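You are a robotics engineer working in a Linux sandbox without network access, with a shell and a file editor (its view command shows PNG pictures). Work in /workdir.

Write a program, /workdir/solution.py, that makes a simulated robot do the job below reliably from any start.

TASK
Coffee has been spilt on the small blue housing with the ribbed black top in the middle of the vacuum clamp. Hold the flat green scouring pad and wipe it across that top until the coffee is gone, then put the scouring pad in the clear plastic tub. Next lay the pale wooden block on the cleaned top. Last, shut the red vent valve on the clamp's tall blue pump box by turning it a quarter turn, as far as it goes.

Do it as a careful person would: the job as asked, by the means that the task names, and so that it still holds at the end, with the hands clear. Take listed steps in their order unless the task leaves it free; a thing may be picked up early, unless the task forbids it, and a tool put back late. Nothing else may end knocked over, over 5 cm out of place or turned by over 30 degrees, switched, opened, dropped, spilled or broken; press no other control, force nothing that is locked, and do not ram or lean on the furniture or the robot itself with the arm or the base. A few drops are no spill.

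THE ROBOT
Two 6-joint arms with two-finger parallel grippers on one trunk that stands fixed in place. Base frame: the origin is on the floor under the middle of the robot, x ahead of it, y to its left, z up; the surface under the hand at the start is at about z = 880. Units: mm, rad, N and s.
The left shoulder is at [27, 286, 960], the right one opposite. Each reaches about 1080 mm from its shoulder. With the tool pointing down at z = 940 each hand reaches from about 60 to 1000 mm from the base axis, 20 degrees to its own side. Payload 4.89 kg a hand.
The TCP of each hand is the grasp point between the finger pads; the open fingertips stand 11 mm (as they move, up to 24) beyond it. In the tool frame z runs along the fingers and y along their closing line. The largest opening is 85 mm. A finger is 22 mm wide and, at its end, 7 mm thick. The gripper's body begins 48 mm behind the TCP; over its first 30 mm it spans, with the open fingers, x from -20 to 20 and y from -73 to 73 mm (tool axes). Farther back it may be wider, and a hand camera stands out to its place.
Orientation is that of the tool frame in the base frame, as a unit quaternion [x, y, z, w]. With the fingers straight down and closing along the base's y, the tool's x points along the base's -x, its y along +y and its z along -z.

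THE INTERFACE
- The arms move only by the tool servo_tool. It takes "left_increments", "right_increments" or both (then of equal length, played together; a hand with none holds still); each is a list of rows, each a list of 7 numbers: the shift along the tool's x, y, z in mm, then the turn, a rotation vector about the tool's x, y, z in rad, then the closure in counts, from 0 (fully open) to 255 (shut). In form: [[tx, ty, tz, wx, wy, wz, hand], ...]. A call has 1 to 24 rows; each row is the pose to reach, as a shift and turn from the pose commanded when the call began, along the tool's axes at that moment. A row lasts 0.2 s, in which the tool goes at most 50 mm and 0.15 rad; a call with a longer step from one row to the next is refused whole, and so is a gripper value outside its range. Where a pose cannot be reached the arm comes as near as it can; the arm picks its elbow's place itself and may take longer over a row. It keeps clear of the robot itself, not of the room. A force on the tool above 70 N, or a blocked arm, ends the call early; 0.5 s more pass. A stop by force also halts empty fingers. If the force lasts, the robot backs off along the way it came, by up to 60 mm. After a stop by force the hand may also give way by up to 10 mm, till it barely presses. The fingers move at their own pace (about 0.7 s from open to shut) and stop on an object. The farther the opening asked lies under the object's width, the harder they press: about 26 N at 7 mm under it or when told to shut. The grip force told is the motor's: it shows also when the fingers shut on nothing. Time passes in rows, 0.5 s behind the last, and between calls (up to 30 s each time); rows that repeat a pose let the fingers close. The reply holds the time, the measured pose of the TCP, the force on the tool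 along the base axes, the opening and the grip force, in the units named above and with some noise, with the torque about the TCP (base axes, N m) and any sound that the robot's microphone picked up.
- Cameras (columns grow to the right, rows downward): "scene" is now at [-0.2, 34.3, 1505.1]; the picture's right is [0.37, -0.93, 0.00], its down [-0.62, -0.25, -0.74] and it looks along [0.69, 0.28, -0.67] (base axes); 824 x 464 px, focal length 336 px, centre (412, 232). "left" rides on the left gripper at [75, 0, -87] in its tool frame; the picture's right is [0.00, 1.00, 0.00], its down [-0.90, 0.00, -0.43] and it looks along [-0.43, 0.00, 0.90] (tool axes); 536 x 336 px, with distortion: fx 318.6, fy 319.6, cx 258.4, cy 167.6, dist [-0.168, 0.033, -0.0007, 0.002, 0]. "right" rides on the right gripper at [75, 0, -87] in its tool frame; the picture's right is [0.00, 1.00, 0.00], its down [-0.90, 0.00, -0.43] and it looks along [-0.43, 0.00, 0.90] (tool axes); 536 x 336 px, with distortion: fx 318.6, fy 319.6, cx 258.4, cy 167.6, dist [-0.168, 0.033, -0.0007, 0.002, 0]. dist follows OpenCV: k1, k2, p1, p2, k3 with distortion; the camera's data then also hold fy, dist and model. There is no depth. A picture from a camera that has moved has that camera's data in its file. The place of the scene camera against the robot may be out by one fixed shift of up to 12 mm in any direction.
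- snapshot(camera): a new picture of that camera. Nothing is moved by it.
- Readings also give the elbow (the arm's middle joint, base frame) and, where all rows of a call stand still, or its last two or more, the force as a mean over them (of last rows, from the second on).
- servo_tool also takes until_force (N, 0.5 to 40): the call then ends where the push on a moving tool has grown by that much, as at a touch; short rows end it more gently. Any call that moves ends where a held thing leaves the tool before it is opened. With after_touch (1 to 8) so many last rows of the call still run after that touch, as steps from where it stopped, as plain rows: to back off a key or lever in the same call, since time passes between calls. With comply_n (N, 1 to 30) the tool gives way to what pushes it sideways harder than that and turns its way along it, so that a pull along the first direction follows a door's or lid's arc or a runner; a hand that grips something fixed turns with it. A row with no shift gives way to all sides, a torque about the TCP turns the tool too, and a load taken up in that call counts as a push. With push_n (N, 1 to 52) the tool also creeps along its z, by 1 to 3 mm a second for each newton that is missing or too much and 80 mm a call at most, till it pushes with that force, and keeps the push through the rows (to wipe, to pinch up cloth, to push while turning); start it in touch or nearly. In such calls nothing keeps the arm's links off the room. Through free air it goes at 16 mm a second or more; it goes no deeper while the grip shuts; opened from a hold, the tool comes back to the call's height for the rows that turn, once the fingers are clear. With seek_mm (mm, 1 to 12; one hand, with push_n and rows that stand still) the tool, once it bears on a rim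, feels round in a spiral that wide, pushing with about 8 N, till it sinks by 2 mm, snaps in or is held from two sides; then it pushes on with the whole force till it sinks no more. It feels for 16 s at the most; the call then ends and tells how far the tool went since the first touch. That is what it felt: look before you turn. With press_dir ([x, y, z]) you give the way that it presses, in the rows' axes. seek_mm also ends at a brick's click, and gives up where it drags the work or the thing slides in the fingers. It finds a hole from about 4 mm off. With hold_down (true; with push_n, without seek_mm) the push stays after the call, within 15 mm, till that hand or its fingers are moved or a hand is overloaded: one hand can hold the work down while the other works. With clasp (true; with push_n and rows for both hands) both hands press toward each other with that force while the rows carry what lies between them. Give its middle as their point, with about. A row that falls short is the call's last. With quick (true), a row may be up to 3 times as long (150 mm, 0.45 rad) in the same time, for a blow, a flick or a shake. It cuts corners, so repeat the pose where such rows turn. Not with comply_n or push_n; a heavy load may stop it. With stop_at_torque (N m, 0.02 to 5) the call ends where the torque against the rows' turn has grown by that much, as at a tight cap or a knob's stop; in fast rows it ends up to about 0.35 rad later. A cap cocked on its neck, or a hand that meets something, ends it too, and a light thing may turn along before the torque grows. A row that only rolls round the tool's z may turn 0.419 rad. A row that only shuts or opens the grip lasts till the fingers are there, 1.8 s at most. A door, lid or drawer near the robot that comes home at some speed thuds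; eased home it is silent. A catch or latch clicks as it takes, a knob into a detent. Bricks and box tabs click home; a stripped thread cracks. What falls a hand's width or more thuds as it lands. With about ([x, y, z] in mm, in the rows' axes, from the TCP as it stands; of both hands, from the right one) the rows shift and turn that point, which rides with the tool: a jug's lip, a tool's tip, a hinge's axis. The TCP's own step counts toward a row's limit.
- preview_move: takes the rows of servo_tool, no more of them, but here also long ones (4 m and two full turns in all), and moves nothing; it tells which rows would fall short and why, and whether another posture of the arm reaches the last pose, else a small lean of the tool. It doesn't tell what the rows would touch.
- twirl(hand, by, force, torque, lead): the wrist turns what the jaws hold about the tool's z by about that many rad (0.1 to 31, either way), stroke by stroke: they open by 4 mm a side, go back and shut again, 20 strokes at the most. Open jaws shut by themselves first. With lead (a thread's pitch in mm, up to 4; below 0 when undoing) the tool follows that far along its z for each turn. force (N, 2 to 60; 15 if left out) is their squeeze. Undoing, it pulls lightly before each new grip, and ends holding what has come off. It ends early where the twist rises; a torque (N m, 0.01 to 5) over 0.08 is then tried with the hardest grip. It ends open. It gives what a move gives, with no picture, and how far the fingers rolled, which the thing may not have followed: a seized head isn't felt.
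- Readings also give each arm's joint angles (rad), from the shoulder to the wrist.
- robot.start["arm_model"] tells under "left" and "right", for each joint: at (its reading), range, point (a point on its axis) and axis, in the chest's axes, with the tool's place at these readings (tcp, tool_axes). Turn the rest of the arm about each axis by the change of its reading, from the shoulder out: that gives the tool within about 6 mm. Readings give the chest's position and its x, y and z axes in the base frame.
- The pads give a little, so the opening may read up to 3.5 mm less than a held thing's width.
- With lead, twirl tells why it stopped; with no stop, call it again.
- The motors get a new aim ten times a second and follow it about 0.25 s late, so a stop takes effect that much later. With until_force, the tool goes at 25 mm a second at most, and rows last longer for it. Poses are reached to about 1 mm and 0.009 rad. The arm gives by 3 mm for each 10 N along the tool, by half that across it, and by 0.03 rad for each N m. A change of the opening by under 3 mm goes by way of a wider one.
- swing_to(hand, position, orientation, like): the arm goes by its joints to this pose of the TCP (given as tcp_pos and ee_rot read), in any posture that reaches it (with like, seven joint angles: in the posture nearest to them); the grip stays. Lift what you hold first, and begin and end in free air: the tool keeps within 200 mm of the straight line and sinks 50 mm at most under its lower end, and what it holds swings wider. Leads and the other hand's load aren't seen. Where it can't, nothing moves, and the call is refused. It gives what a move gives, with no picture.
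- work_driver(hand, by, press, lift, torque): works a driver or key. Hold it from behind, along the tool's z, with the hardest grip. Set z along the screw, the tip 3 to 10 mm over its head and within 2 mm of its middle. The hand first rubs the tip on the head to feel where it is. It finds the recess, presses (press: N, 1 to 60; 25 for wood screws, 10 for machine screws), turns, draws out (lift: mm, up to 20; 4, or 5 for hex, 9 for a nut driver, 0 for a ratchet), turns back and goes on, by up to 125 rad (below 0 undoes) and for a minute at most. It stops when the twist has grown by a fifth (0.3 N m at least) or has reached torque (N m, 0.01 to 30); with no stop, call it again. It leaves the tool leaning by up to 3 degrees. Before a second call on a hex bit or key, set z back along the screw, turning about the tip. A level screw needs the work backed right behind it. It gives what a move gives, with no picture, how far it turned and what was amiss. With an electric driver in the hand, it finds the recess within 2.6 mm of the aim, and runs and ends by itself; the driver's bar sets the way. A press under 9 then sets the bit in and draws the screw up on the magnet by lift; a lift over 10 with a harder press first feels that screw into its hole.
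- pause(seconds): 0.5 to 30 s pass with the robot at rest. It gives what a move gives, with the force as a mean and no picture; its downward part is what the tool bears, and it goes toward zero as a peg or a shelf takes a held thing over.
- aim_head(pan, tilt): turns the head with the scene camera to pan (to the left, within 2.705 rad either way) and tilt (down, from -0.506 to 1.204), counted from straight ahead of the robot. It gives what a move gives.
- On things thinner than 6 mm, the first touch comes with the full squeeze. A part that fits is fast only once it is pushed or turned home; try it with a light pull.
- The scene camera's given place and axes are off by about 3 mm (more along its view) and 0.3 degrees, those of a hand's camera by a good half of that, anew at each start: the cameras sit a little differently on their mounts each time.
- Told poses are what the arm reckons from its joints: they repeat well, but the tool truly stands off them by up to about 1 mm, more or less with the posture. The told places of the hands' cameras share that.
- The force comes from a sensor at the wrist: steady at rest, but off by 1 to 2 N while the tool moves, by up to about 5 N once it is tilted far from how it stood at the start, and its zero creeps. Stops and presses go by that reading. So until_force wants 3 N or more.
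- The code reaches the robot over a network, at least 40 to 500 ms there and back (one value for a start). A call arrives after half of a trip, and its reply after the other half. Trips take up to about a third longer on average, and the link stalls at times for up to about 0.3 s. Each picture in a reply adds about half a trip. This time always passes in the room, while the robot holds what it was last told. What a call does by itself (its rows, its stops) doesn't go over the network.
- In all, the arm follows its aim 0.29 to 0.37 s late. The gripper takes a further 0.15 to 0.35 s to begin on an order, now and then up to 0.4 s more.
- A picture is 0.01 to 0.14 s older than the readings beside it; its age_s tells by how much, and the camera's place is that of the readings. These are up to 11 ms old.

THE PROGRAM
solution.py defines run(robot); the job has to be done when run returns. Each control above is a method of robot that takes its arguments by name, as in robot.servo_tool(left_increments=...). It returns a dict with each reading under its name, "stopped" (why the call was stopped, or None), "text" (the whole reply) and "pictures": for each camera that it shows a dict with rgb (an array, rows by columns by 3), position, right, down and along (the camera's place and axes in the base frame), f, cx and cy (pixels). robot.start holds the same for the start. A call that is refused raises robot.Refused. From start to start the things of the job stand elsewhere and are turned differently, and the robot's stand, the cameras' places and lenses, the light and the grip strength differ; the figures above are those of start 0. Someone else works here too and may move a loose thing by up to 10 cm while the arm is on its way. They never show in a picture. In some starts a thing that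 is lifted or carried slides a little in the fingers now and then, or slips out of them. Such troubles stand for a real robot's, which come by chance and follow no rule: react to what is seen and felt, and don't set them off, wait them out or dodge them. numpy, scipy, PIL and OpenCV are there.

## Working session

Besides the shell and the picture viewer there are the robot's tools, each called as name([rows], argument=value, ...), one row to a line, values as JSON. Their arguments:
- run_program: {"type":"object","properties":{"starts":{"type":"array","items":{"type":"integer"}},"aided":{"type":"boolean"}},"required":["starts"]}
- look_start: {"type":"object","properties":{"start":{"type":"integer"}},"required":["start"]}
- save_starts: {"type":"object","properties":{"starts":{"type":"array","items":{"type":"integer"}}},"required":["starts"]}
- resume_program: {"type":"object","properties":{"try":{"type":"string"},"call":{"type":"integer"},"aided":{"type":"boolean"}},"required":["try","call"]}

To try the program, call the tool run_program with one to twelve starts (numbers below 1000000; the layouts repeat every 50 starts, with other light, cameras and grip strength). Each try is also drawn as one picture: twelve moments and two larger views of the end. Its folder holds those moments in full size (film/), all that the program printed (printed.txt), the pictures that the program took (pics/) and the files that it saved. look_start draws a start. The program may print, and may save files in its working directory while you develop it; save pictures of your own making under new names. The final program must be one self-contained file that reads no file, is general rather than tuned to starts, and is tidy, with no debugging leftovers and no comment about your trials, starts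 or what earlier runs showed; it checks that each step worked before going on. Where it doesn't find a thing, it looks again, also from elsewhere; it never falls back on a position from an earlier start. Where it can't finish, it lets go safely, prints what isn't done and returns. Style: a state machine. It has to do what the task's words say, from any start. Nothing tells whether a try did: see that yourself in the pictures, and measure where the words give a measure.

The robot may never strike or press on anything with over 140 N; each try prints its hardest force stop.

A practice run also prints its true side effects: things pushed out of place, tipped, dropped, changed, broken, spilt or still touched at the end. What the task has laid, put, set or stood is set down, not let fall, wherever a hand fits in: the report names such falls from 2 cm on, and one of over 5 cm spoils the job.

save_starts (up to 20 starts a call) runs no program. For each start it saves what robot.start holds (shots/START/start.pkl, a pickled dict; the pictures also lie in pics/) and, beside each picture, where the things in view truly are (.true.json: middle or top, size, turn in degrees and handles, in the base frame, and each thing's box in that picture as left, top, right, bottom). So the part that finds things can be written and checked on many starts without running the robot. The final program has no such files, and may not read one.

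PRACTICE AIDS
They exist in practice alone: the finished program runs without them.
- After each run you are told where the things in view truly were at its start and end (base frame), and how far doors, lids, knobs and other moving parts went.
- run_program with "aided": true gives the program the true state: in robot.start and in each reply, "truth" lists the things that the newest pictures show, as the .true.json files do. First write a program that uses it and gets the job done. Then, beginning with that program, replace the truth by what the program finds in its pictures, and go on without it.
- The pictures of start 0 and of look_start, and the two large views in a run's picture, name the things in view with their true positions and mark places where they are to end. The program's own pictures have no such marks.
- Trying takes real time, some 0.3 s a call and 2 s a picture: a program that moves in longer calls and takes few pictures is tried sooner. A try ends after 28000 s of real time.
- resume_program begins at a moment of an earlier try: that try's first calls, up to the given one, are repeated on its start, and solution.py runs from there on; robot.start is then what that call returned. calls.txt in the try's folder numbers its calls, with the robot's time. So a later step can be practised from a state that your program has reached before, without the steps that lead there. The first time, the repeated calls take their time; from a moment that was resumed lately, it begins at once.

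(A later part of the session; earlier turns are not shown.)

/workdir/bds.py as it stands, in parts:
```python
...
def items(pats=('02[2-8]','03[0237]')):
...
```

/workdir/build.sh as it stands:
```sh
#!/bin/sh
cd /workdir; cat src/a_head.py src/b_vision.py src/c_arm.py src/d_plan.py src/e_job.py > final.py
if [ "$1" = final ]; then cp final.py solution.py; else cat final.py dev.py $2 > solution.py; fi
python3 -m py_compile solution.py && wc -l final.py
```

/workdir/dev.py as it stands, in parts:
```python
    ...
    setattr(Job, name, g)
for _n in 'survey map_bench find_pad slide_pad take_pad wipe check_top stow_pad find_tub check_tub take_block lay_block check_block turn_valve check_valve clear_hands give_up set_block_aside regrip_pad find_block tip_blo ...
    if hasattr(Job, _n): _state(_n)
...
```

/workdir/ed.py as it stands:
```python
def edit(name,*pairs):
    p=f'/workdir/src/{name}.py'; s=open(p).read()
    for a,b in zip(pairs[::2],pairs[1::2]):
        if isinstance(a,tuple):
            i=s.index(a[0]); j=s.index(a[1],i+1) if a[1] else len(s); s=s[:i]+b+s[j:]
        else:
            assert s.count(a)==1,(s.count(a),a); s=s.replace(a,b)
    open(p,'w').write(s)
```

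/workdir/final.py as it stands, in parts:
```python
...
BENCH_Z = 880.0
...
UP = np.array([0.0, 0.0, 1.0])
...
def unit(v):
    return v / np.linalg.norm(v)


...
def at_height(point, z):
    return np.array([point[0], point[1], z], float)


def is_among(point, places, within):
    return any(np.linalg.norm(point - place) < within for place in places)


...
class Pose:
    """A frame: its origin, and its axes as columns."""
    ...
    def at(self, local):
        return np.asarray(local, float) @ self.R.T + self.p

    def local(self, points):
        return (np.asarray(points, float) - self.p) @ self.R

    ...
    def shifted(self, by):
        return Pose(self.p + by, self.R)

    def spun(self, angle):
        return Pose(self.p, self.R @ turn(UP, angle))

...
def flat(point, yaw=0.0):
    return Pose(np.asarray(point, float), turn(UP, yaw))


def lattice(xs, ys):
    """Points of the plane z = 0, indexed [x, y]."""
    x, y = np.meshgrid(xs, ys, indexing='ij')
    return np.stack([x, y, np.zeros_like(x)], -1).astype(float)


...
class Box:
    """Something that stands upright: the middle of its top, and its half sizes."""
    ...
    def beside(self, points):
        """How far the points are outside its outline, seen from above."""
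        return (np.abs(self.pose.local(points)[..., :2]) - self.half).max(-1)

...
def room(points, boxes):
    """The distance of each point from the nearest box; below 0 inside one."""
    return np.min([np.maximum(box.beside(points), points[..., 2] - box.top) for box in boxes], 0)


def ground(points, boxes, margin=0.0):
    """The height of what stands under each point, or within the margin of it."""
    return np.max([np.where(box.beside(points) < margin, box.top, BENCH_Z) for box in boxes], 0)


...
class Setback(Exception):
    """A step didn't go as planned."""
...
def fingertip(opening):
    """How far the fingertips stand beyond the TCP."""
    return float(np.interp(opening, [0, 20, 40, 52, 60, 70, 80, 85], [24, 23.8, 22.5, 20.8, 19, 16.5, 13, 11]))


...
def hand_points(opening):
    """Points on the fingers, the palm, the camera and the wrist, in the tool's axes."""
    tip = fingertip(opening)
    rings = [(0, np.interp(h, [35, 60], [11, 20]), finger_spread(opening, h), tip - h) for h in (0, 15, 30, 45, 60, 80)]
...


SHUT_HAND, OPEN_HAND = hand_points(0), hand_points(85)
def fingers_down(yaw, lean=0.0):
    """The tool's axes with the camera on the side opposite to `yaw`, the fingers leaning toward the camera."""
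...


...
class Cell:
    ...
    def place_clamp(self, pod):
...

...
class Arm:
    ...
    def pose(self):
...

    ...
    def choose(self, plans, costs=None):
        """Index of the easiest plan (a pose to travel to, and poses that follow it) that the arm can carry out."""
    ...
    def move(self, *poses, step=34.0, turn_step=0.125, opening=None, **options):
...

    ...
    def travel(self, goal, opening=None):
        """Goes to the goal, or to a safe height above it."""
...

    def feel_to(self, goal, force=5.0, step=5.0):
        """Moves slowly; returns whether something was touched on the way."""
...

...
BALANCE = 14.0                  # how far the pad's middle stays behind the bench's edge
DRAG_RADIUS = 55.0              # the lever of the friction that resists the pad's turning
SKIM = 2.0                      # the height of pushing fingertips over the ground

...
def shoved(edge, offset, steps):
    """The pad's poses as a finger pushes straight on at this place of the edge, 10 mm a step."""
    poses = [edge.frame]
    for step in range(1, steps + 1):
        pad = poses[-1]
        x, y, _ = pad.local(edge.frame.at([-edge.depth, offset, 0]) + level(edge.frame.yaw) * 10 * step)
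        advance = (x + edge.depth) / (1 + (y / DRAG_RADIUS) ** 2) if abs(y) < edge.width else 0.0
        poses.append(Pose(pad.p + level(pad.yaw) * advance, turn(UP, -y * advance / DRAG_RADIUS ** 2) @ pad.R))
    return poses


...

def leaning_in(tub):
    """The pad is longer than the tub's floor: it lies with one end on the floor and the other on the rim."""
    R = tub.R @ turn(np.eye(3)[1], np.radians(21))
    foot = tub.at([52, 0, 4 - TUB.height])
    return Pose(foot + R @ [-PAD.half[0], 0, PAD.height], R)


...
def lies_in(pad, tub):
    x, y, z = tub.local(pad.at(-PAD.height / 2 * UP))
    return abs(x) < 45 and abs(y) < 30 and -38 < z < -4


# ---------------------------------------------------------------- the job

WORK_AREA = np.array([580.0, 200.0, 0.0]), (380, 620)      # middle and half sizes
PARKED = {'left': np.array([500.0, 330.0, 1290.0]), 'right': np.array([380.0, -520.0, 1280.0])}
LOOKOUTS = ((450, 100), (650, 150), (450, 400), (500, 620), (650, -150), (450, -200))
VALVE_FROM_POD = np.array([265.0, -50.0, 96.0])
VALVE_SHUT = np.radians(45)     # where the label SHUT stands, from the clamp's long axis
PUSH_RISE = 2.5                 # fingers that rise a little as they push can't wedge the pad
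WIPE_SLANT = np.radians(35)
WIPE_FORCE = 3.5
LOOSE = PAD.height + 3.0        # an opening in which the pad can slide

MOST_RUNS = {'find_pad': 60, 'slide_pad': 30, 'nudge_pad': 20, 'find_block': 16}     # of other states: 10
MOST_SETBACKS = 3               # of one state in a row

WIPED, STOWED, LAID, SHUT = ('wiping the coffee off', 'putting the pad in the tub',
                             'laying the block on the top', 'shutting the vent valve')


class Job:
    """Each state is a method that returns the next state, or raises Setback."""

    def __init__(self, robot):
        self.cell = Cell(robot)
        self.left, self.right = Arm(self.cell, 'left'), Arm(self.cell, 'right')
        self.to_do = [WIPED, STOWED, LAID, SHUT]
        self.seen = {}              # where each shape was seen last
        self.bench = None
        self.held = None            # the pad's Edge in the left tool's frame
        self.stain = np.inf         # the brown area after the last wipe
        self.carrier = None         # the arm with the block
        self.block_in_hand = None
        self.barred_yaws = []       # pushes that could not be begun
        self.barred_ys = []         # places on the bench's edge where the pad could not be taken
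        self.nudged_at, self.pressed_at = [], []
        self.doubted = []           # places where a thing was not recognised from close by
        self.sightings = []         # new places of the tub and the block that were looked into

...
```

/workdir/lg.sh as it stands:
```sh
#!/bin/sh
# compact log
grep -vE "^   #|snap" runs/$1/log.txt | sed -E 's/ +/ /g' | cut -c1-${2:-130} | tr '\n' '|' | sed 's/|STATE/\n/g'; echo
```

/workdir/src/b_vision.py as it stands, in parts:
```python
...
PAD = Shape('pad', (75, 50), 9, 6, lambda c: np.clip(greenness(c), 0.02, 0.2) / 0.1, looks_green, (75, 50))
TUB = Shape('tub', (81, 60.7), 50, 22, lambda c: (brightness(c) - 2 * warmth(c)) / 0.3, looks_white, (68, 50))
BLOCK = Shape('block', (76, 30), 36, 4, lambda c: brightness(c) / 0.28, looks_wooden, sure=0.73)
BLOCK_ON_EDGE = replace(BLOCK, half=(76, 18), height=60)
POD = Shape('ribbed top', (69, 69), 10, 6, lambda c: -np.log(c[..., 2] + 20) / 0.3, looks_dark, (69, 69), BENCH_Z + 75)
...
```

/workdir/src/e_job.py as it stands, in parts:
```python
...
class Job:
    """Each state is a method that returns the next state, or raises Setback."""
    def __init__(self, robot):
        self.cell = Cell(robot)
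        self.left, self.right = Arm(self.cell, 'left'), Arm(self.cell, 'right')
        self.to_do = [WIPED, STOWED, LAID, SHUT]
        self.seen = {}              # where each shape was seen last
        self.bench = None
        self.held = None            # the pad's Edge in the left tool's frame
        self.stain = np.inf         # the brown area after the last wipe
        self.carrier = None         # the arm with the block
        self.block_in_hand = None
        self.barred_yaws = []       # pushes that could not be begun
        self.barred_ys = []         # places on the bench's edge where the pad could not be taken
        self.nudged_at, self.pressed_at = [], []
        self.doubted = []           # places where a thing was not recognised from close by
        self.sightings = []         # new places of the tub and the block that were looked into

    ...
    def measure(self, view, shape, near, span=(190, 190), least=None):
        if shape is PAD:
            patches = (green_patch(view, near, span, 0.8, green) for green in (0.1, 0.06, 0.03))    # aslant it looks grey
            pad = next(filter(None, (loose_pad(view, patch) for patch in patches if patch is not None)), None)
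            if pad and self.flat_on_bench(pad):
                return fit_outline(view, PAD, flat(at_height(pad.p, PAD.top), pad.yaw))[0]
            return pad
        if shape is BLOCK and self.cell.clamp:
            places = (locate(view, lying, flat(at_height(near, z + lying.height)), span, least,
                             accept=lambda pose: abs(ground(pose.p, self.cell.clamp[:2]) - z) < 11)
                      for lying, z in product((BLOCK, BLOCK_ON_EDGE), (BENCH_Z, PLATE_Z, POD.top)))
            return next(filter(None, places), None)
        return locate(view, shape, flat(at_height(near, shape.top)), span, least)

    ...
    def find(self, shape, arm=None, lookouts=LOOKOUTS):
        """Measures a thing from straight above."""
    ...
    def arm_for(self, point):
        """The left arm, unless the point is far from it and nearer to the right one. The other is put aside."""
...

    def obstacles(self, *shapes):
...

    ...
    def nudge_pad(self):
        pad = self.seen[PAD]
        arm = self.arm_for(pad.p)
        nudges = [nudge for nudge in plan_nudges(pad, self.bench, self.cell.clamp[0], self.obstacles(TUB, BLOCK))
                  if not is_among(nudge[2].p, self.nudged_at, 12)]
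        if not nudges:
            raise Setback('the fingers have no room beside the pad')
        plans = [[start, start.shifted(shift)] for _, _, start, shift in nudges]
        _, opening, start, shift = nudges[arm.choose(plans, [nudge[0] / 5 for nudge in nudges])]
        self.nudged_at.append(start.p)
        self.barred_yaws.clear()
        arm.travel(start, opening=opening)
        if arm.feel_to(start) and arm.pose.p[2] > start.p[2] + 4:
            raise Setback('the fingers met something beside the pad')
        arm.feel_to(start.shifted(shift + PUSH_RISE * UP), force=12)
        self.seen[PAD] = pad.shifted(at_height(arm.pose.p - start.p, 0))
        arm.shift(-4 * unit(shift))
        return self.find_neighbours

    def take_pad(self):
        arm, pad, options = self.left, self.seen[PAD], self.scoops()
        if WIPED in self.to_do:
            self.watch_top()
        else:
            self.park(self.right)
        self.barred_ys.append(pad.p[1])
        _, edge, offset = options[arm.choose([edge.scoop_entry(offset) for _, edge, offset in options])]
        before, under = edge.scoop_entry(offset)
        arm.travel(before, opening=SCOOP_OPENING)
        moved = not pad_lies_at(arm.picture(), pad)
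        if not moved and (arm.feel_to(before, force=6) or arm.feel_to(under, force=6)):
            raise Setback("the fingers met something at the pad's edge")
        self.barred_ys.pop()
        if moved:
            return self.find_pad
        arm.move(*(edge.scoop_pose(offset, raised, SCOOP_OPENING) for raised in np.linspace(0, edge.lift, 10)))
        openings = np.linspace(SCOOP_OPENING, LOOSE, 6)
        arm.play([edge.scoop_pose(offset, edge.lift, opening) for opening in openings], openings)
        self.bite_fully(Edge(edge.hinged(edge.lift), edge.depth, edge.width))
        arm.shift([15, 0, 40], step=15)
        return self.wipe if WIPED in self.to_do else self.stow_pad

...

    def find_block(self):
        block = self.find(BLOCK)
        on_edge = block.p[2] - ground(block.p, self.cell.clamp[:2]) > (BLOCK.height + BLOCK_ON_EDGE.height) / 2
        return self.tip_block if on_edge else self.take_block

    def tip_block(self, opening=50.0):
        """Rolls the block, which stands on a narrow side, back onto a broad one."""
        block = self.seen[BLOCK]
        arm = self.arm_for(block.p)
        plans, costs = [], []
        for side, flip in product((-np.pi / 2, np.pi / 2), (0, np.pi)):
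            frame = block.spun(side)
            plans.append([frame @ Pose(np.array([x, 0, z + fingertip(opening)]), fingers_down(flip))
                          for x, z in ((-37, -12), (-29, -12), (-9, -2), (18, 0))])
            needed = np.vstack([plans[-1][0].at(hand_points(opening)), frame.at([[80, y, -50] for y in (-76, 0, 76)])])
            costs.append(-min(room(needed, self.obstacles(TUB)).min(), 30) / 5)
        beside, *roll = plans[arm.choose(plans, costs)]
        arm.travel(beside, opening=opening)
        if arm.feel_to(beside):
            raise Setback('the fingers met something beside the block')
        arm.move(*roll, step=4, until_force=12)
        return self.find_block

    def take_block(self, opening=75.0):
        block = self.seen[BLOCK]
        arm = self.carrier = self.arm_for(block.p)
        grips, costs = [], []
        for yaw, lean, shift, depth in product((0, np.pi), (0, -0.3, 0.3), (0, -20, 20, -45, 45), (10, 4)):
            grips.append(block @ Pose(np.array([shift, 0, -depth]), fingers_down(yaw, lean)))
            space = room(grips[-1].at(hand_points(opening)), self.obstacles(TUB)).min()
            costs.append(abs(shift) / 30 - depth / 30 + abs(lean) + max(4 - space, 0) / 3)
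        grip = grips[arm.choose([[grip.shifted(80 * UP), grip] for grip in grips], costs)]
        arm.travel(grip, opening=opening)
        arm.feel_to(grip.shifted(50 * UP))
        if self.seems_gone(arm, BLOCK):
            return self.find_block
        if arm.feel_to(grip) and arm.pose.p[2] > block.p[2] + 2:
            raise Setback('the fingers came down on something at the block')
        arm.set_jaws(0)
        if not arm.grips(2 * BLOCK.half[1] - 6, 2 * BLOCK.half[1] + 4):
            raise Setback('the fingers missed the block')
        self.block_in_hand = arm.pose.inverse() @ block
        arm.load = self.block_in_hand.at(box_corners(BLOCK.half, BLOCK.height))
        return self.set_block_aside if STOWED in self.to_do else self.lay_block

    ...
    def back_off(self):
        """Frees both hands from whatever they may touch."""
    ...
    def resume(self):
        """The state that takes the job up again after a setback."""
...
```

```bash
cd /workdir && cat > mkres.py <<'EOF'
"""mkres.py RUN NDONE [code]: writes x.py, which resumes the job (empty hands) with the state from that run's log"""
import sys,re
L=open(f'runs/{sys.argv[1]}/log.txt').read()
def last(name,text=L):
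    out=None; cam=''
    for l in text.split('\n'):
        if 'snap ' in l: cam=l.split('snap ')[1].split()[0]
        m=re.search(rf'locate {name} \((.*?)\) (\S+)',l)
        if m and cam!='scene': out=f'flat([{m[1]}], np.radians({m[2]}))'
    return out
cl,cr=(','.join(x.split()) for x in re.search(r'cam \[(.*?)\] \[(.*?)\]',L).groups())
open('x.py','w').write(f'''
def run(robot):
    job = Job(robot); c = job.cell; pod = {last('ribbed top')}
    c.place_clamp(flat([round((pod.p[0] - 8) / 50) * 50 + 8.0, round((pod.p[1] + 10) / 50) * 50 - 10.0, 965.0]))
    job.bench = Box(flat([{re.search(r'bench_edge (.*)',L)[1]} + 500, 0, BENCH_Z]), (500, 1500))
    job.left.camera_error = np.array([{cl}]); job.right.camera_error = np.array([{cr}])
    job.seen = {{POD: c.pod, TUB: {last('tub')}, BLOCK: {last('block')}, PAD: flat(at_height(job.left.pose.p, 889))}}
    job.to_do = job.to_do[{sys.argv[2]}:]
    {sys.argv[3] if len(sys.argv)>3 else ''}
    job.back_off()
    job.survey = job.resume()
    job.run()
''')
EOF
python3 - <<'EOF'
from ed import edit
edit('d_plan',
'''    return abs(x) < 45 and abs(y) < 30 and -38 < z < -4
''',
'''    return abs(x) < 45 and abs(y) < 30 and -38 < z < -4


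# ---------------------------------------------------------------- planning for the block

BLOCK_OPENING = 75.0


def block_grips(block, boxes, margin=0.0):
    """(cost, the hand's pose) for each grip across the block that leaves the open hand this much room."""
    grips, hand = [], hand_points(BLOCK_OPENING)
    for yaw, lean, shift, depth in product((0, np.pi), (0, -0.3, 0.3), (0, -20, 20, -45, 45), (10, 4)):
        grip = block @ Pose(np.array([shift, 0, -depth]), fingers_down(yaw, lean))
        space = room(grip.at(hand), boxes).min()
        if space > margin:
            grips.append((abs(shift) / 30 - depth / 30 + abs(lean) + max(4 - space, 0) / 3, grip))
    return grips


def plan_block_pushes(block, lying, bench, boxes, stand_off=6.0):
    """Pushes with shut fingers that move the block toward more room: (cost, start, shift)."""
    pushes, tall = [], [box for box in boxes if box.top > block.p[2] - 30]
    body, flanks = (block.at(lattice(np.linspace(-1, 1, 7) * x, (-y, 0, y)).reshape(-1, 3) - z * UP)
                    for x, y, z in ((*lying.half, lying.height - 2), (45, 50, 0)))
    shifts = 10 * np.arange(12)[:, None, None]
    for quarters, share, roll in product(range(4), (0, -0.75, 0.75), range(4)):
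        side, depth, width = block.spun(quarters * np.pi / 2), lying.half[quarters % 2], lying.half[1 - quarters % 2]
        way, finger = side.R[:, 0], 7 if roll % 2 else 11
        start = side @ Pose(np.array([-depth - finger - stand_off, share * width, fingertip(0) - lying.height / 2]),
                            fingers_down(roll * np.pi / 2))
        hand_room = room(start.at(SHUT_HAND) + way * shifts, boxes).min(1)
        jammed = (room(body + way * shifts, boxes) < np.minimum(room(body, boxes), 0) - 3).any(1)
        jammed |= (hand_room < 2) | (bench.beside(body + way * shifts).max(1) > 0)
        crowding = sum(np.maximum(10 - box.beside(flanks + way * shifts), 0).mean(1) for box in tall)
        cost = crowding + 0.01 * shifts.ravel() + abs(share) + np.maximum(8 - np.minimum.accumulate(hand_room), 0) / 8
        cost[np.logical_or.accumulate(jammed)] = np.inf
        best = 3 + int(cost[3:5 if share else None].argmin())
        if np.isfinite(cost[best]):
            pushes.append((cost[best], start, way * (10 * best + stand_off)))
    return pushes
''')
edit('e_job',
('    def take_block(self, opening=75.0):','        arm.feel_to(grip.shifted(50 * UP))'),
'''    def free_block(self):
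        """Pushes the block away from what it lies against."""
        block = self.seen[BLOCK]
        arm = self.arm_for(block.p)
        pushes = [push for push in plan_block_pushes(block, self.block_shape(), self.bench, self.obstacles(TUB))
                  if not is_among(push[1].p, self.nudged_at, 12)]
        plans = [[start, start.shifted(shift)] for _, start, shift in pushes]
        _, start, shift = pushes[arm.choose(plans, [push[0] for push in pushes])]
        self.nudged_at.append(start.p)
        arm.travel(start, opening=0.0)
        if arm.feel_to(start):
            raise Setback('the fingers met something beside the block')
        arm.feel_to(start.shifted(shift), force=12)
        self.seen[BLOCK] = block.shifted(arm.pose.p - start.p)
        arm.shift(-4 * unit(shift))
        return self.find_block

    def grips(self):
        return [grip for grip in block_grips(self.seen[BLOCK], self.obstacles(TUB))
                if not is_among(grip[1].p, self.barred_grips, 12)]

    def take_block(self):
        block, grips = self.seen[BLOCK], self.grips()
        arm = self.carrier = self.arm_for(block.p)
        _, grip = grips[arm.choose([[grip.shifted(80 * UP), grip] for _, grip in grips], [cost for cost, _ in grips])]
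        arm.travel(grip, opening=BLOCK_OPENING)
''',
'''            raise Setback('the fingers came down on something at the block')
''',
'''            self.barred_grips.append(grip.p)
            raise Setback('the fingers came down on something at the block')
''',
('    def find_block(self):','    def tip_block('),
'''    def block_shape(self):
        height = self.seen[BLOCK].p[2] - ground(self.seen[BLOCK].p, self.cell.clamp[:2])
        return min((BLOCK, BLOCK_ON_EDGE), key=lambda lying: abs(lying.height - height))

    def find_block(self):
        self.find(BLOCK)
        if not self.grips():
            return self.free_block
        return self.take_block if self.block_shape() is BLOCK else self.tip_block

''',
"        self.nudged_at, self.pressed_at = [], []\n","        self.barred_grips = []      # places where the fingers could not get round the block\n        self.nudged_at, self.pressed_at = [], []\n")
EOF
sed -i 's/check_grip/free_block/' dev.py; python3 mkres.py 042_start218 2 "job.turn_valve = job.clear_hands" && ./build.sh dev x.py
```

```text
1607 final.py
```

resume_program(try="042_start218", call=114, aided=true)

```text
start 218: the program ran to its end; ended at 322 s after 29 calls; force stops 0; side effects: none; picture: runs/043_start218/film.png
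truly, at the start (base frame, mm): scouring pad middle [475.0, 64.0, 885.0], turned 178.0 degrees; plastic drip tub middle [520.0, 557.0, 905.0], turned 8.0 degrees; pine offcut middle [491.0, 284.0, 898.0], turned -3.0 degrees; vacuum clamp pod top [508.0, -210.0, 965.0], turned -90.0 degrees; vacuum clamp vent valve middle [773.0, -260.0, 1061.0], turned to 90.0 degrees (shut 0.0, open 90.0); vacuum clamp switch middle [333.0, -130.0, 916.0], slid to 0.0 (shut 0.0, open 14.0); cabinet hinge arm middle [761.0, 300.0, 904.0], turned to -0.0 degrees (shut 0.0, open 100.0); cabinet hinge middle [761.0, 335.0, 891.0], turned -90.0 degrees; cabinet hinge arm middle [762.0, 401.0, 904.0], turned to -0.0 degrees (shut 0.0, open 100.0); cabinet hinge middle [761.0, 436.0, 891.0], turned -89.0 degrees
truly, at the end (base frame, mm): scouring pad middle [501.0, 557.0, 914.0], turned -171.0 degrees; plastic drip tub middle [522.0, 560.0, 905.0], turned 9.0 degrees; pine offcut middle [509.0, -210.0, 983.0], turned 0.0 degrees; vacuum clamp pod top [508.0, -210.0, 965.0], turned -90.0 degrees; vacuum clamp vent valve middle [773.0, -260.0, 1061.0], turned to 90.0 degrees (shut 0.0, open 90.0); bare fibreboard door middle [508.0, -724.0, 925.0], turned -88.0 degrees; bare fibreboard door middle [508.0, -722.0, 907.0], turned -89.0 degrees
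truly, parts that move: vacuum clamp vent valve turns from 0 (shut) to 90 (open) degrees: 90 at the start, 90 to 90 on the way, 90 at the end; vacuum clamp switch slides from 0 (shut) to 14 (open) mm: 0 at the start, 0 to 0 on the way, 0 at the end; cabinet hinge arm turns from 0 (shut) to 100 (open) degrees: -0 at the start, -0 to -0 on the way, -0 at the end; cabinet hinge arm turns from 0 (shut) to 100 (open) degrees: -0 at the start, -0 to -0 on the way, -0 at the end; cabinet hinge arm turns from 0 (shut) to 100 (open) degrees: -0 at the start, -0 to -0 on the way, -0 at the end; cabinet hinge arm turns from 0 (shut) to 100 (open) degrees: -0 at the start, -0 to -0 on the way, -0 at the end; cabinet hinge arm turns from 0 (shut) to 100 (open) degrees: -0 at the start, -0 to -0 on the way, -0 at the end; cabinet hinge arm turns from 0 (shut) to 100 (open) degrees: -0 at the start, -0 to -0 on the way, -0 at the end
Not done: shutting the vent valve
```

```bash
cd /workdir && ./lg.sh 043_start218 | sed 's/ locate block None |//g' | cut -c1-250; sed -n '/STATE free_block/,/STATE take_b/p' runs/043_start218/log.txt | cut -c1-170 | head -20; python3 mkres.py 042_start213 1 "job.take_block = job.clear_hands" && ./build.sh dev x.py
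```

```text
STATE find_block #0 t253.7| locate block (512.5,-109.1,926.0) 2.9 q1.00 ERR [ 0.5 -0.1 0. ]
 free_block #3 t255.4
 find_block #8 t274.6| locate block (627.1,-99.6,916.0) 4.1 q0.97 ERR [ 0.1 0.4 -10. ]
 take_block #12 t286.0| still_at block True q0.75 [ 1.6 -0.1 0. ]
 lay_block #18 t299.9
 check_block #25 t314.9| locate block (508.9,-209.3,1001.0) 0.3 q1.00 ERR [-0.1 0.7 0. ]
 clear_hands #28 t317.0|
STATE free_block #3 t255.4
   #5 t262.6 l n21  [423.3, -113.4, 1033.8] F [-0.1, 0.0, 0.0] w 0.0  
   #6 t267.7 l n21 {'until_force': 5.0} [423.4, -113.9, 931.8] F [0.1, -0.5, 0.5] w 0.0  
   #7 t273.4 l n24 {'until_force': 12} [539.3, -106.9, 932.1] F [-1.0, 0.1, 0.2] w 0.0  
   #8 t274.6 l n1  [535.2, -107.6, 931.8] F [-0.2, 0.2, -0.4] w 0.0  
STATE find_block #8 t274.6
   #9 t280.1 l n23  [502.5, 329.3, 1291.4] F [-0.5, -0.3, -0.8] w 0.0  
   #11 t286.0 r n23  [628.6, -56.9, 1063.1] F [-1.2, 0.4, 0.1] w 85.3  
  #12 snap right pad [501.0, 557.0, 914.0] y-171.0 t20 blk [627.0, -100.0, 908.0] y4.0 t0 tub [522.0, 560.0, 905.0] y9.0 t0
  locate block (627.1,-99.6,916.0) 4.1 q0.97 ERR [  0.1   0.4 -10. ]
STATE take_block #12 t286.0
1607 final.py
```

resume_program(try="042_start213", call=84, aided=true)

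```text
start 213: the program ran to its end; ended at 370 s after 91 calls; force stops 0; side effects: none; picture: runs/044_start213/film.png
truly, at the start (base frame, mm): scouring pad middle [353.0, 120.0, 885.0], turned -28.0 degrees; plastic drip tub middle [434.0, 543.0, 905.0], turned 22.0 degrees; pine offcut middle [659.0, 100.0, 898.0], turned -45.0 degrees; vacuum clamp pod top [458.0, -210.0, 965.0], turned -90.0 degrees; vacuum clamp vent valve middle [723.0, -260.0, 1061.0], turned to 90.0 degrees (shut 0.0, open 90.0); vacuum clamp switch middle [283.0, -130.0, 916.0], slid to 0.0 (shut 0.0, open 14.0)
truly, at the end (base frame, mm): scouring pad middle [428.0, -90.0, 895.0], turned -179.0 degrees; plastic drip tub middle [434.0, 543.0, 905.0], turned 22.0 degrees; pine offcut middle [659.0, 100.0, 898.0], turned -45.0 degrees; vacuum clamp pod top [458.0, -210.0, 965.0], turned -90.0 degrees; vacuum clamp vent valve middle [723.0, -260.0, 1061.0], turned to 90.0 degrees (shut 0.0, open 90.0); bare fibreboard door middle [458.0, -724.0, 925.0], turned -88.0 degrees; bare fibreboard door middle [458.0, -722.0, 907.0], turned -89.0 degrees; cabinet hinge arm middle [712.0, 299.0, 904.0], turned to -0.0 degrees (shut 0.0, open 100.0); cabinet hinge arm middle [712.0, 400.0, 904.0], turned to -0.0 degrees (shut 0.0, open 100.0); bare fibreboard door middle [458.0, -720.0, 889.0], turned -90.0 degrees; cabinet hinge middle [711.0, 334.0, 891.0], turned -90.0 degrees
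truly, parts that move: vacuum clamp vent valve turns from 0 (shut) to 90 (open) degrees: 90 at the start, 90 to 90 on the way, 90 at the end; vacuum clamp switch slides from 0 (shut) to 14 (open) mm: 0 at the start, 0 to 0 on the way, 0 at the end; cabinet hinge arm turns from 0 (shut) to 100 (open) degrees: -0 at the start, -0 to -0 on the way, -0 at the end; cabinet hinge arm turns from 0 (shut) to 100 (open) degrees: -0 at the start, -0 to -0 on the way, -0 at the end; cabinet hinge arm turns from 0 (shut) to 100 (open) degrees: -0 at the start, -0 to -0 on the way, -0 at the end; cabinet hinge arm turns from 0 (shut) to 100 (open) degrees: -0 at the start, -0 to -0 on the way, -0 at the end; cabinet hinge arm turns from 0 (shut) to 100 (open) degrees: -0 at the start, -0 to -0 on the way, -0 at the end; cabinet hinge arm turns from 0 (shut) to 100 (open) degrees: -0 at the start, -0 to -0 on the way, -0 at the end
nudge_pad: the fingers have no room beside the pad
nudge_pad: the fingers have no room beside the pad
nudge_pad: the fingers have no room beside the pad
nudge_pad: the fingers have no room beside the pad
Not done: putting the pad in the tub, laying the block on the top, shutting the vent valve
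```

```bash
cd /workdir && ./lg.sh 044_start213 | grep -v find_neigh | sed 's/ loose_pad None|//g' | cut -c1-230 | head -50
```

```text
 find_pad #7 t208.7| loose_pad (453.2,-104.4,932.1) -179.8 tilt 53 ctr [ 453. -108. 929.] TRUE [455.0, -108.0, 932.0] y-180.0 t52| loose_pad (453.2,-104.6,933.2) -179.9 tilt 53 ctr [ 453. -108. 931.] TRUE [455.0, -108.0, 932.0] y-
 nudge_pad #17 t223.7
 find_pad #28 t245.2| loose_pad (452.5,-90.1,896.0) -178.6 tilt 0 ctr [452. -90. 892.] TRUE [455.0, -90.0, 895.0] y-179.0 t0| loose_pad (452.9,-90.0,897.5) -178.6 tilt 0 ctr [453. -90. 893.] TRUE [455.0, -90.0, 895.0] y-179.0 t0
 nudge_pad #35 t256.3
 find_pad #46 t278.0| loose_pad (426.2,-90.5,897.5) -178.6 tilt 0 ctr [426. -90. 893.] TRUE [428.0, -90.0, 895.0] y-179.0 t0
 nudge_pad #50 t286.8|SETBACK Setback the fingers have no room beside the pad
 find_pad #56 t297.1| loose_pad (426.4,-90.4,897.4) -178.5 tilt 0 ctr [426. -90. 893.] TRUE [428.0, -90.0, 895.0] y-179.0 t0
 nudge_pad #60 t305.9|SETBACK Setback the fingers have no room beside the pad
 find_pad #66 t316.3| loose_pad (426.2,-90.5,897.5) -178.5 tilt 0 ctr [426. -90. 893.] TRUE [428.0, -90.0, 895.0] y-179.0 t0
 nudge_pad #70 t325.1|SETBACK Setback the fingers have no room beside the pad
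 find_pad #76 t335.4| loose_pad (426.2,-90.5,897.4) -178.6 tilt 0 ctr [426. -90. 893.] TRUE [428.0, -90.0, 895.0] y-179.0 t0
 nudge_pad #80 t344.2|SETBACK Setback the fingers have no room beside the pad
 find_pad #86 t354.7| loose_pad (426.2,-90.6,897.5) -178.4 tilt 0 ctr [426. -91. 893.] TRUE [428.0, -90.0, 895.0] y-179.0 t0
 give_up #90 t363.6
 clear_hands #90 t363.6|
```

```bash
cd /workdir && grep -il "drag" e*.py | tr '\n' ' '; tail -3 runs/044_start213/calls.txt; python3 mkres.py 042_start213 1 "return drag(job)" && cat >> x.py <<'EOF'

def drag(job):
    arm = job.left; job.seen[PAD] = flat([428, -90, 899])
    for force, opening, way in ((4, 40.0, [0, 25, 0]), (10, 40.0, [0, 25, 0]), (6, 0.0, [0, 25, 0]), (6, 40.0, [0, 60, 0])):
        pad = job.find(PAD)
        g = Pose(pad.p + (fingertip(opening) - 8) * UP - [0, 10, 0], fingers_down(np.pi / 2))
        arm.travel(g, opening=opening); arm.move(g.shifted(25 * UP))
        arm.feel_to(g, force=3, step=2)
        arm.shift(way, step=4, push_n=force)
        arm.shift(30 * UP)
    job.find(PAD)
EOF
./build.sh dev x.py
```

```text
e20.py e21.py 173 363.6 s servo_tool
174 363.9 s snapshot
175 369.3 s servo_tool
1607 final.py
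```

resume_program(try="044_start213", call=134, aided=true)

```text
start 213: the program ran to its end; ended at 364 s after 36 calls; force stops 0; side effects: none; picture: runs/045_start213/film.png
truly, at the start (base frame, mm): scouring pad middle [353.0, 120.0, 885.0], turned -28.0 degrees; plastic drip tub middle [434.0, 543.0, 905.0], turned 22.0 degrees; pine offcut middle [659.0, 100.0, 898.0], turned -45.0 degrees; vacuum clamp pod top [458.0, -210.0, 965.0], turned -90.0 degrees; vacuum clamp vent valve middle [723.0, -260.0, 1061.0], turned to 90.0 degrees (shut 0.0, open 90.0); vacuum clamp switch middle [283.0, -130.0, 916.0], slid to 0.0 (shut 0.0, open 14.0)
truly, at the end (base frame, mm): scouring pad middle [428.0, -61.0, 892.0], turned -179.0 degrees; plastic drip tub middle [434.0, 543.0, 905.0], turned 22.0 degrees; pine offcut middle [659.0, 100.0, 898.0], turned -45.0 degrees; vacuum clamp pod top [458.0, -210.0, 965.0], turned -90.0 degrees; vacuum clamp vent valve middle [723.0, -260.0, 1061.0], turned to 90.0 degrees (shut 0.0, open 90.0); vacuum clamp switch middle [283.0, -130.0, 916.0], slid to 0.0 (shut 0.0, open 14.0); bare fibreboard door middle [458.0, -724.0, 925.0], turned -88.0 degrees; bare fibreboard door middle [458.0, -722.0, 907.0], turned -89.0 degrees; cabinet hinge arm middle [712.0, 299.0, 904.0], turned to -0.0 degrees (shut 0.0, open 100.0); bare fibreboard door middle [458.0, -720.0, 889.0], turned -90.0 degrees
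truly, parts that move: vacuum clamp vent valve turns from 0 (shut) to 90 (open) degrees: 90 at the start, 90 to 90 on the way, 90 at the end; vacuum clamp switch slides from 0 (shut) to 14 (open) mm: 0 at the start, 0 to 0 on the way, 0 at the end; cabinet hinge arm turns from 0 (shut) to 100 (open) degrees: -0 at the start, -0 to -0 on the way, -0 at the end; cabinet hinge arm turns from 0 (shut) to 100 (open) degrees: -0 at the start, -0 to -0 on the way, -0 at the end; cabinet hinge arm turns from 0 (shut) to 100 (open) degrees: -0 at the start, -0 to -0 on the way, -0 at the end; cabinet hinge arm turns from 0 (shut) to 100 (open) degrees: -0 at the start, -0 to -0 on the way, -0 at the end; cabinet hinge arm turns from 0 (shut) to 100 (open) degrees: -0 at the start, -0 to -0 on the way, -0 at the end; cabinet hinge arm turns from 0 (shut) to 100 (open) degrees: -0 at the start, -0 to -0 on the way, -0 at the end
```

```bash
cd /workdir && grep -E "push_n|until|TRUE" runs/045_start213/log.txt | cut -c1-150
```

```text
  loose_pad (426.0,-90.4,897.6) -178.5 tilt 0 ctr [426. -90. 893.] TRUE [428.0, -90.0, 895.0] y-179.0 t0
   #7 t303.6 l n13 {'until_force': 3} [425.9, -100.6, 919.8] F [0.2, -0.2, 0.1] w 39.7 row 12 (left hand): the force on the tool changed by as much as
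   #8 t306.1 l n7 {'push_n': 4} [426.1, -75.7, 918.0] F [-0.6, -2.4, 2.9] w 40.0  
  loose_pad (426.9,-70.9,896.2) -179.0 tilt 10 ctr [427. -72. 892.] TRUE [428.0, -72.0, 893.0] y-179.0 t10
   #15 t320.9 l n13 {'until_force': 3} [427.1, -80.8, 919.2] F [0.0, -0.2, 0.8] w 40.0 row 12 (left hand): the force on the tool changed by as much as
   #16 t323.4 l n7 {'push_n': 10} [426.9, -58.0, 915.1] F [-0.5, -5.0, 7.7] w 40.3  
  loose_pad (426.9,-62.6,894.9) -179.2 tilt 9 ctr [427. -63. 890.] TRUE [428.0, -63.0, 892.0] y-179.0 t9
   #23 t337.8 l n13 {'until_force': 3} [427.0, -73.1, 921.5] F [0.0, -0.4, 0.4] w 0.0 row 10 (left hand): the force on the tool changed by as much as 
   #24 t340.2 l n7 {'push_n': 6} [427.1, -47.8, 916.8] F [0.1, -2.0, 2.7] w 0.0  
  loose_pad (427.1,-62.0,895.3) -179.2 tilt 9 ctr [427. -63. 891.] TRUE [428.0, -63.0, 892.0] y-179.0 t9
   #31 t354.3 l n13 {'until_force': 3} [427.7, -72.7, 920.0] F [0.0, -0.4, 0.3] w 40.0 row 11 (left hand): the force on the tool changed by as much as
   #32 t358.5 l n16 {'push_n': 6} [428.1, -11.3, 910.6] F [-0.3, -1.5, 1.5] w 40.0  
  loose_pad (426.7,-60.2,895.2) -179.0 tilt 9 ctr [427. -61. 891.] TRUE [428.0, -61.0, 892.0] y-179.0 t8
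```

```bash
cd /workdir && python3 - <<'EOF'
from ed import edit
edit('d_plan',
'''def leaning_in(tub):
''',
'''def plan_drags(pad, plate, boxes):
    """Ways to draw the pad toward the plate's rim with the fingertips on its top: (start, shift).

    It follows the fingers only while they press it on the smooth plate, not on the bench.
    """
    drags, hand = [], hand_points(DRAG_OPENING)
    spots = pad.at(lattice(np.arange(-60, 61, 6), np.arange(-42, 43, 6)).reshape(-1, 3))
    for spot, flip in product(spots[np.abs((spots - pad.p) @ plate.pose.R[:, 0]) < 9], (-np.pi / 2, np.pi / 2)):
        start = Pose(spot + fingertip(DRAG_OPENING) * UP, fingers_down(plate.pose.yaw + flip))
        length = plate.half[1] + 3 - plate.pose.local(spot)[1]
        if length > 8 and pad.R[2, 2] > 0.7 and room(start.at(hand), boxes).min() > 3:
            drags.append((start, plate.pose.R[:, 1] * length))
    return drags


def leaning_in(tub):
''',
"SKIM = 2.0 ","DRAG_OPENING = 30.0\nSKIM = 2.0 ",
"DRAG_RADIUS = 55.0              # the lever","FRICTION_LEVER = 55.0           # the lever",
"(y / DRAG_RADIUS)","(y / FRICTION_LEVER)","advance / DRAG_RADIUS **","advance / FRICTION_LEVER **")
edit('e_job',
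'''        if not nudges:
            raise Setback('the fingers have no room beside the pad')
''',
'''        if not any(shift @ self.cell.pod.R[:, 1] > 20 for *_, shift in nudges) and self.drags():
            return self.drag_pad
        if not nudges:
            raise Setback('the fingers have no room beside the pad')
''',
'''    def take_pad(self):
''',
'''    def drags(self):
        pad = self.seen[PAD]
        return [] if is_among(pad.p, self.pressed_at, 5) else plan_drags(pad, self.cell.clamp[0], self.obstacles(TUB, BLOCK))

    def drag_pad(self):
        pad, drags = self.seen[PAD], self.drags()
        arm = self.arm_for(pad.p)
        self.pressed_at.append(pad.p)
        plans = [[start, start.shifted(shift)] for start, shift in drags]
        start, shift = drags[arm.choose(plans, [-np.linalg.norm(shift) / 5 for _, shift in drags])]
        arm.travel(start, opening=DRAG_OPENING)
        if not arm.feel_to(start.shifted(-10 * UP), force=3, step=3):
            raise Setback('the fingers did not meet the pad')
        arm.shift(shift, step=4, push_n=5)
        self.seen[PAD] = pad.shifted(shift)
        arm.shift(20 * UP)
        return self.find_pad

    def take_pad(self):
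''',
"accept=lambda pose: abs(ground(pose.p, self.cell.clamp[:2]) - z) < 11)",
"accept=lambda pose: any(abs(ground(pose.p, self.cell.clamp[:2], margin) - z) < 5 for margin in (-8, 8)))")
EOF
sed -i 's/free_block/free_block drag_pad/' dev.py; python3 mkres.py 042_start213 1 "job.find_block = job.clear_hands" && ./build.sh dev x.py
```

```text
1643 final.py
```

resume_program(try="042_start213", call=84, aided=true)

```text
start 213: the program ran to its end; ended at 736 s after 213 calls; force stops 0; side effects: none; picture: runs/046_start213/film.png
truly, at the start (base frame, mm): scouring pad middle [353.0, 120.0, 885.0], turned -28.0 degrees; plastic drip tub middle [434.0, 543.0, 905.0], turned 22.0 degrees; pine offcut middle [659.0, 100.0, 898.0], turned -45.0 degrees; vacuum clamp pod top [458.0, -210.0, 965.0], turned -90.0 degrees; vacuum clamp vent valve middle [723.0, -260.0, 1061.0], turned to 90.0 degrees (shut 0.0, open 90.0); vacuum clamp switch middle [283.0, -130.0, 916.0], slid to 0.0 (shut 0.0, open 14.0)
truly, at the end (base frame, mm): scouring pad middle [855.0, -28.0, 884.0], turned 180.0 degrees; plastic drip tub middle [434.0, 543.0, 905.0], turned 22.0 degrees; pine offcut middle [659.0, 100.0, 898.0], turned -45.0 degrees; vacuum clamp pod top [458.0, -210.0, 965.0], turned -90.0 degrees; vacuum clamp vent valve middle [723.0, -260.0, 1061.0], turned to 90.0 degrees (shut 0.0, open 90.0); bare fibreboard door middle [458.0, -724.0, 925.0], turned -88.0 degrees; bare fibreboard door middle [458.0, -722.0, 907.0], turned -89.0 degrees; cabinet hinge arm middle [712.0, 299.0, 904.0], turned to -0.0 degrees (shut 0.0, open 100.0); bare fibreboard door middle [458.0, -720.0, 889.0], turned -90.0 degrees; cabinet hinge arm middle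 [712.0, 400.0, 904.0], turned to -0.0 degrees (shut 0.0, open 100.0)
truly, parts that move: vacuum clamp vent valve turns from 0 (shut) to 90 (open) degrees: 90 at the start, 90 to 90 on the way, 90 at the end; vacuum clamp switch slides from 0 (shut) to 14 (open) mm: 0 at the start, 0 to 0 on the way, 0 at the end; cabinet hinge arm turns from 0 (shut) to 100 (open) degrees: -0 at the start, -0 to -0 on the way, -0 at the end; cabinet hinge arm turns from 0 (shut) to 100 (open) degrees: -0 at the start, -0 to -0 on the way, -0 at the end; cabinet hinge arm turns from 0 (shut) to 100 (open) degrees: -0 at the start, -0 to -0 on the way, -0 at the end; cabinet hinge arm turns from 0 (shut) to 100 (open) degrees: -0 at the start, -0 to -0 on the way, -0 at the end; cabinet hinge arm turns from 0 (shut) to 100 (open) degrees: -0 at the start, -0 to -0 on the way, -0 at the end; cabinet hinge arm turns from 0 (shut) to 100 (open) degrees: -0 at the start, -0 to -0 on the way, -0 at the end
nudge_pad: the fingers met something beside the pad
nudge_pad: the fingers met something beside the pad
nudge_pad: the right arm finds no way there
nudge_pad: the right arm finds no way there
nudge_pad: the right arm finds no way there
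nudge_pad: the right arm finds no way there
Not done: putting the pad in the tub, laying the block on the top, shutting the vent valve
```

```bash
cd /workdir && cat > pl.sh <<'EOF'
#!/bin/sh
# compact pad history of a run
grep -E "^STATE|^SETB|TRUE" runs/$1/log.txt | grep -v "find_neigh\|find_pad" | sed 's/.*TRUE/  /; s/STATE //; s/ t[0-9.]*$//; s/\.0//g' | uniq | tr '\n' ' '; echo
EOF
chmod +x pl.sh; ./pl.sh 046_start213
```

```text
   [455, -108, 932] y-180 nudge_pad #29    [455, -27, 884] y-180 slide_pad #47    [855, -28, 884] y180 slide_pad #71 nudge_pad #71    [855, -28, 884] y180 slide_pad #90 nudge_pad #90 SETBACK Setback the fingers met something beside the pad    [855, -28, 884] y180 slide_pad #107 nudge_pad #107 SETBACK Setback the fingers met something beside the pad    [855, -28, 884] y180 slide_pad #124 nudge_pad #124    [855, -28, 884] y180 slide_pad #147 nudge_pad #147 SETBACK OutOfReach the right arm finds no way there    [855, -28, 884] y180 slide_pad #164 nudge_pad #164 SETBACK OutOfReach the right arm finds no way there    [855, -28, 884] y180 slide_pad #181 nudge_pad #181 SETBACK OutOfReach the right arm finds no way there    [855, -28, 884] y180 slide_pad #194 nudge_pad #194 SETBACK OutOfReach the right arm finds no way there    [855, -28, 884] y180 slide_pad #211 give_up #211 clear_hands #211 
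```

```bash
cd /workdir && python3 - <<'EOF'
import glob,json,collections,numpy as np
S=collections.defaultdict(set); P=collections.defaultdict(list)
for d in glob.glob('shots/*'):
    T={}
    for f in glob.glob(d+'/pics/*.true.json'):
        j=json.load(open(f)); L=j if isinstance(j,list) else next(v for v in j.values() if isinstance(v,list))
        for t in L: T[t['name']]=t
    if 'vacuum clamp pod' not in T: continue
    pod=np.array(T['vacuum clamp pod']['top'])
    if 'hinge tray' in T: t=T['hinge tray']; S['tray'].add((tuple(np.array(t.get('centre',t.get('top')))-pod),tuple(t['size']),t.get('yaw')))
    for n in ('scouring pad',):
        if n in T: P[n].append(np.array(T[n]['centre'])-pod)
print(S); print({k:(np.min(v,0),np.max(v,0)) for k,v in P.items()})
EOF
sed -n 1,25p tp.py
```

```text
defaultdict(<class 'set'>, {'tray': {((np.float64(325.0), np.float64(620.0), np.float64(-65.0)), (360.0, 240.0, 40.0), -90.0)}})
{'scouring pad': (array([-188.,  218.,  -81.]), array([ 61., 626., -80.]))}
import time,sys,pickle,os
os.environ['OMP_NUM_THREADS']='1'; os.environ['OPENBLAS_NUM_THREADS']='1'
exec(''.join(open(f'src/{n}.py').read() for n in ('a_head','b_vision','c_arm','d_plan')).replace('shifts[best] + way * stand_off))','shifts[best] + way * stand_off, shoved(edge, offset, steps)[best]@edge.frame.inverse()@pad))'))
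from layouts import layout
class R: start=pickle.load(open('shots/0/start.pkl','rb'))
def world(s):
    T=layout(s%50%40)
    if 'vacuum clamp pod' in T: pod=np.array(T['vacuum clamp pod']['top'][:2])
    else: pod=np.array(T['vacuum clamp switch']['centre'][:2])+[175,-80]
    cell=Cell(R); cell.place_clamp(flat(at_height(pod,965))); arm=Arm(cell,'left'); xe=pod[0]-228
    g=lambda n,sh: flat(at_height(T[n]['centre'],sh.top),np.radians(T[n]['yaw']))
    pad=g('scouring pad',PAD); boxes=cell.clamp+[Box(g('plastic drip tub',TUB),TUB.half),Box(g('pine offcut',BLOCK),BLOCK.half)]
    return cell,arm,xe,pad,boxes,Box(flat([xe+500,0,880]),(500,1500))
def one(s):
    cell,arm,xe,pad,boxes,bench=world(s)
    rng=np.random.default_rng(s)
    while s>=50:
        q=flat(pad.p+level(rng.uniform(0,7))*rng.uniform(40,100),pad.yaw+rng.uniform(-.3,.3)) if s<100 else flat([cell.pod.p[0]+rng.uniform(-120,60),cell.pod.p[1]+rng.uniform(180,420),889],rng.uniform(0,3.14))
        if clearance(q.p,q.yaw,PAD.half,boxes)>(10 if s<100 else 0) and q.p[0]>xe+50: pad=q; break
    line=f'{s} xe{xe:.0f} pad {pad.p[:2].round()} {np.degrees(wrap(pad.yaw,np.pi)):.0f}: '; t0=time.time()
    for k in range(16):
        o=scoop_options(arm,pad,[bench]+boxes,4)
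        if o: line+=f" GRASP c{o[0][0]:.1f} d{o[0][1].depth} phi{np.degrees(o[0][1].frame.yaw):.0f} off{o[0][2]:.0f} at {pad.p[0]-xe:.0f},{pad.p[1]:.0f}"; break
        r=plan_push(arm,pad,bench,boxes,[],[])
        if r is None:
```

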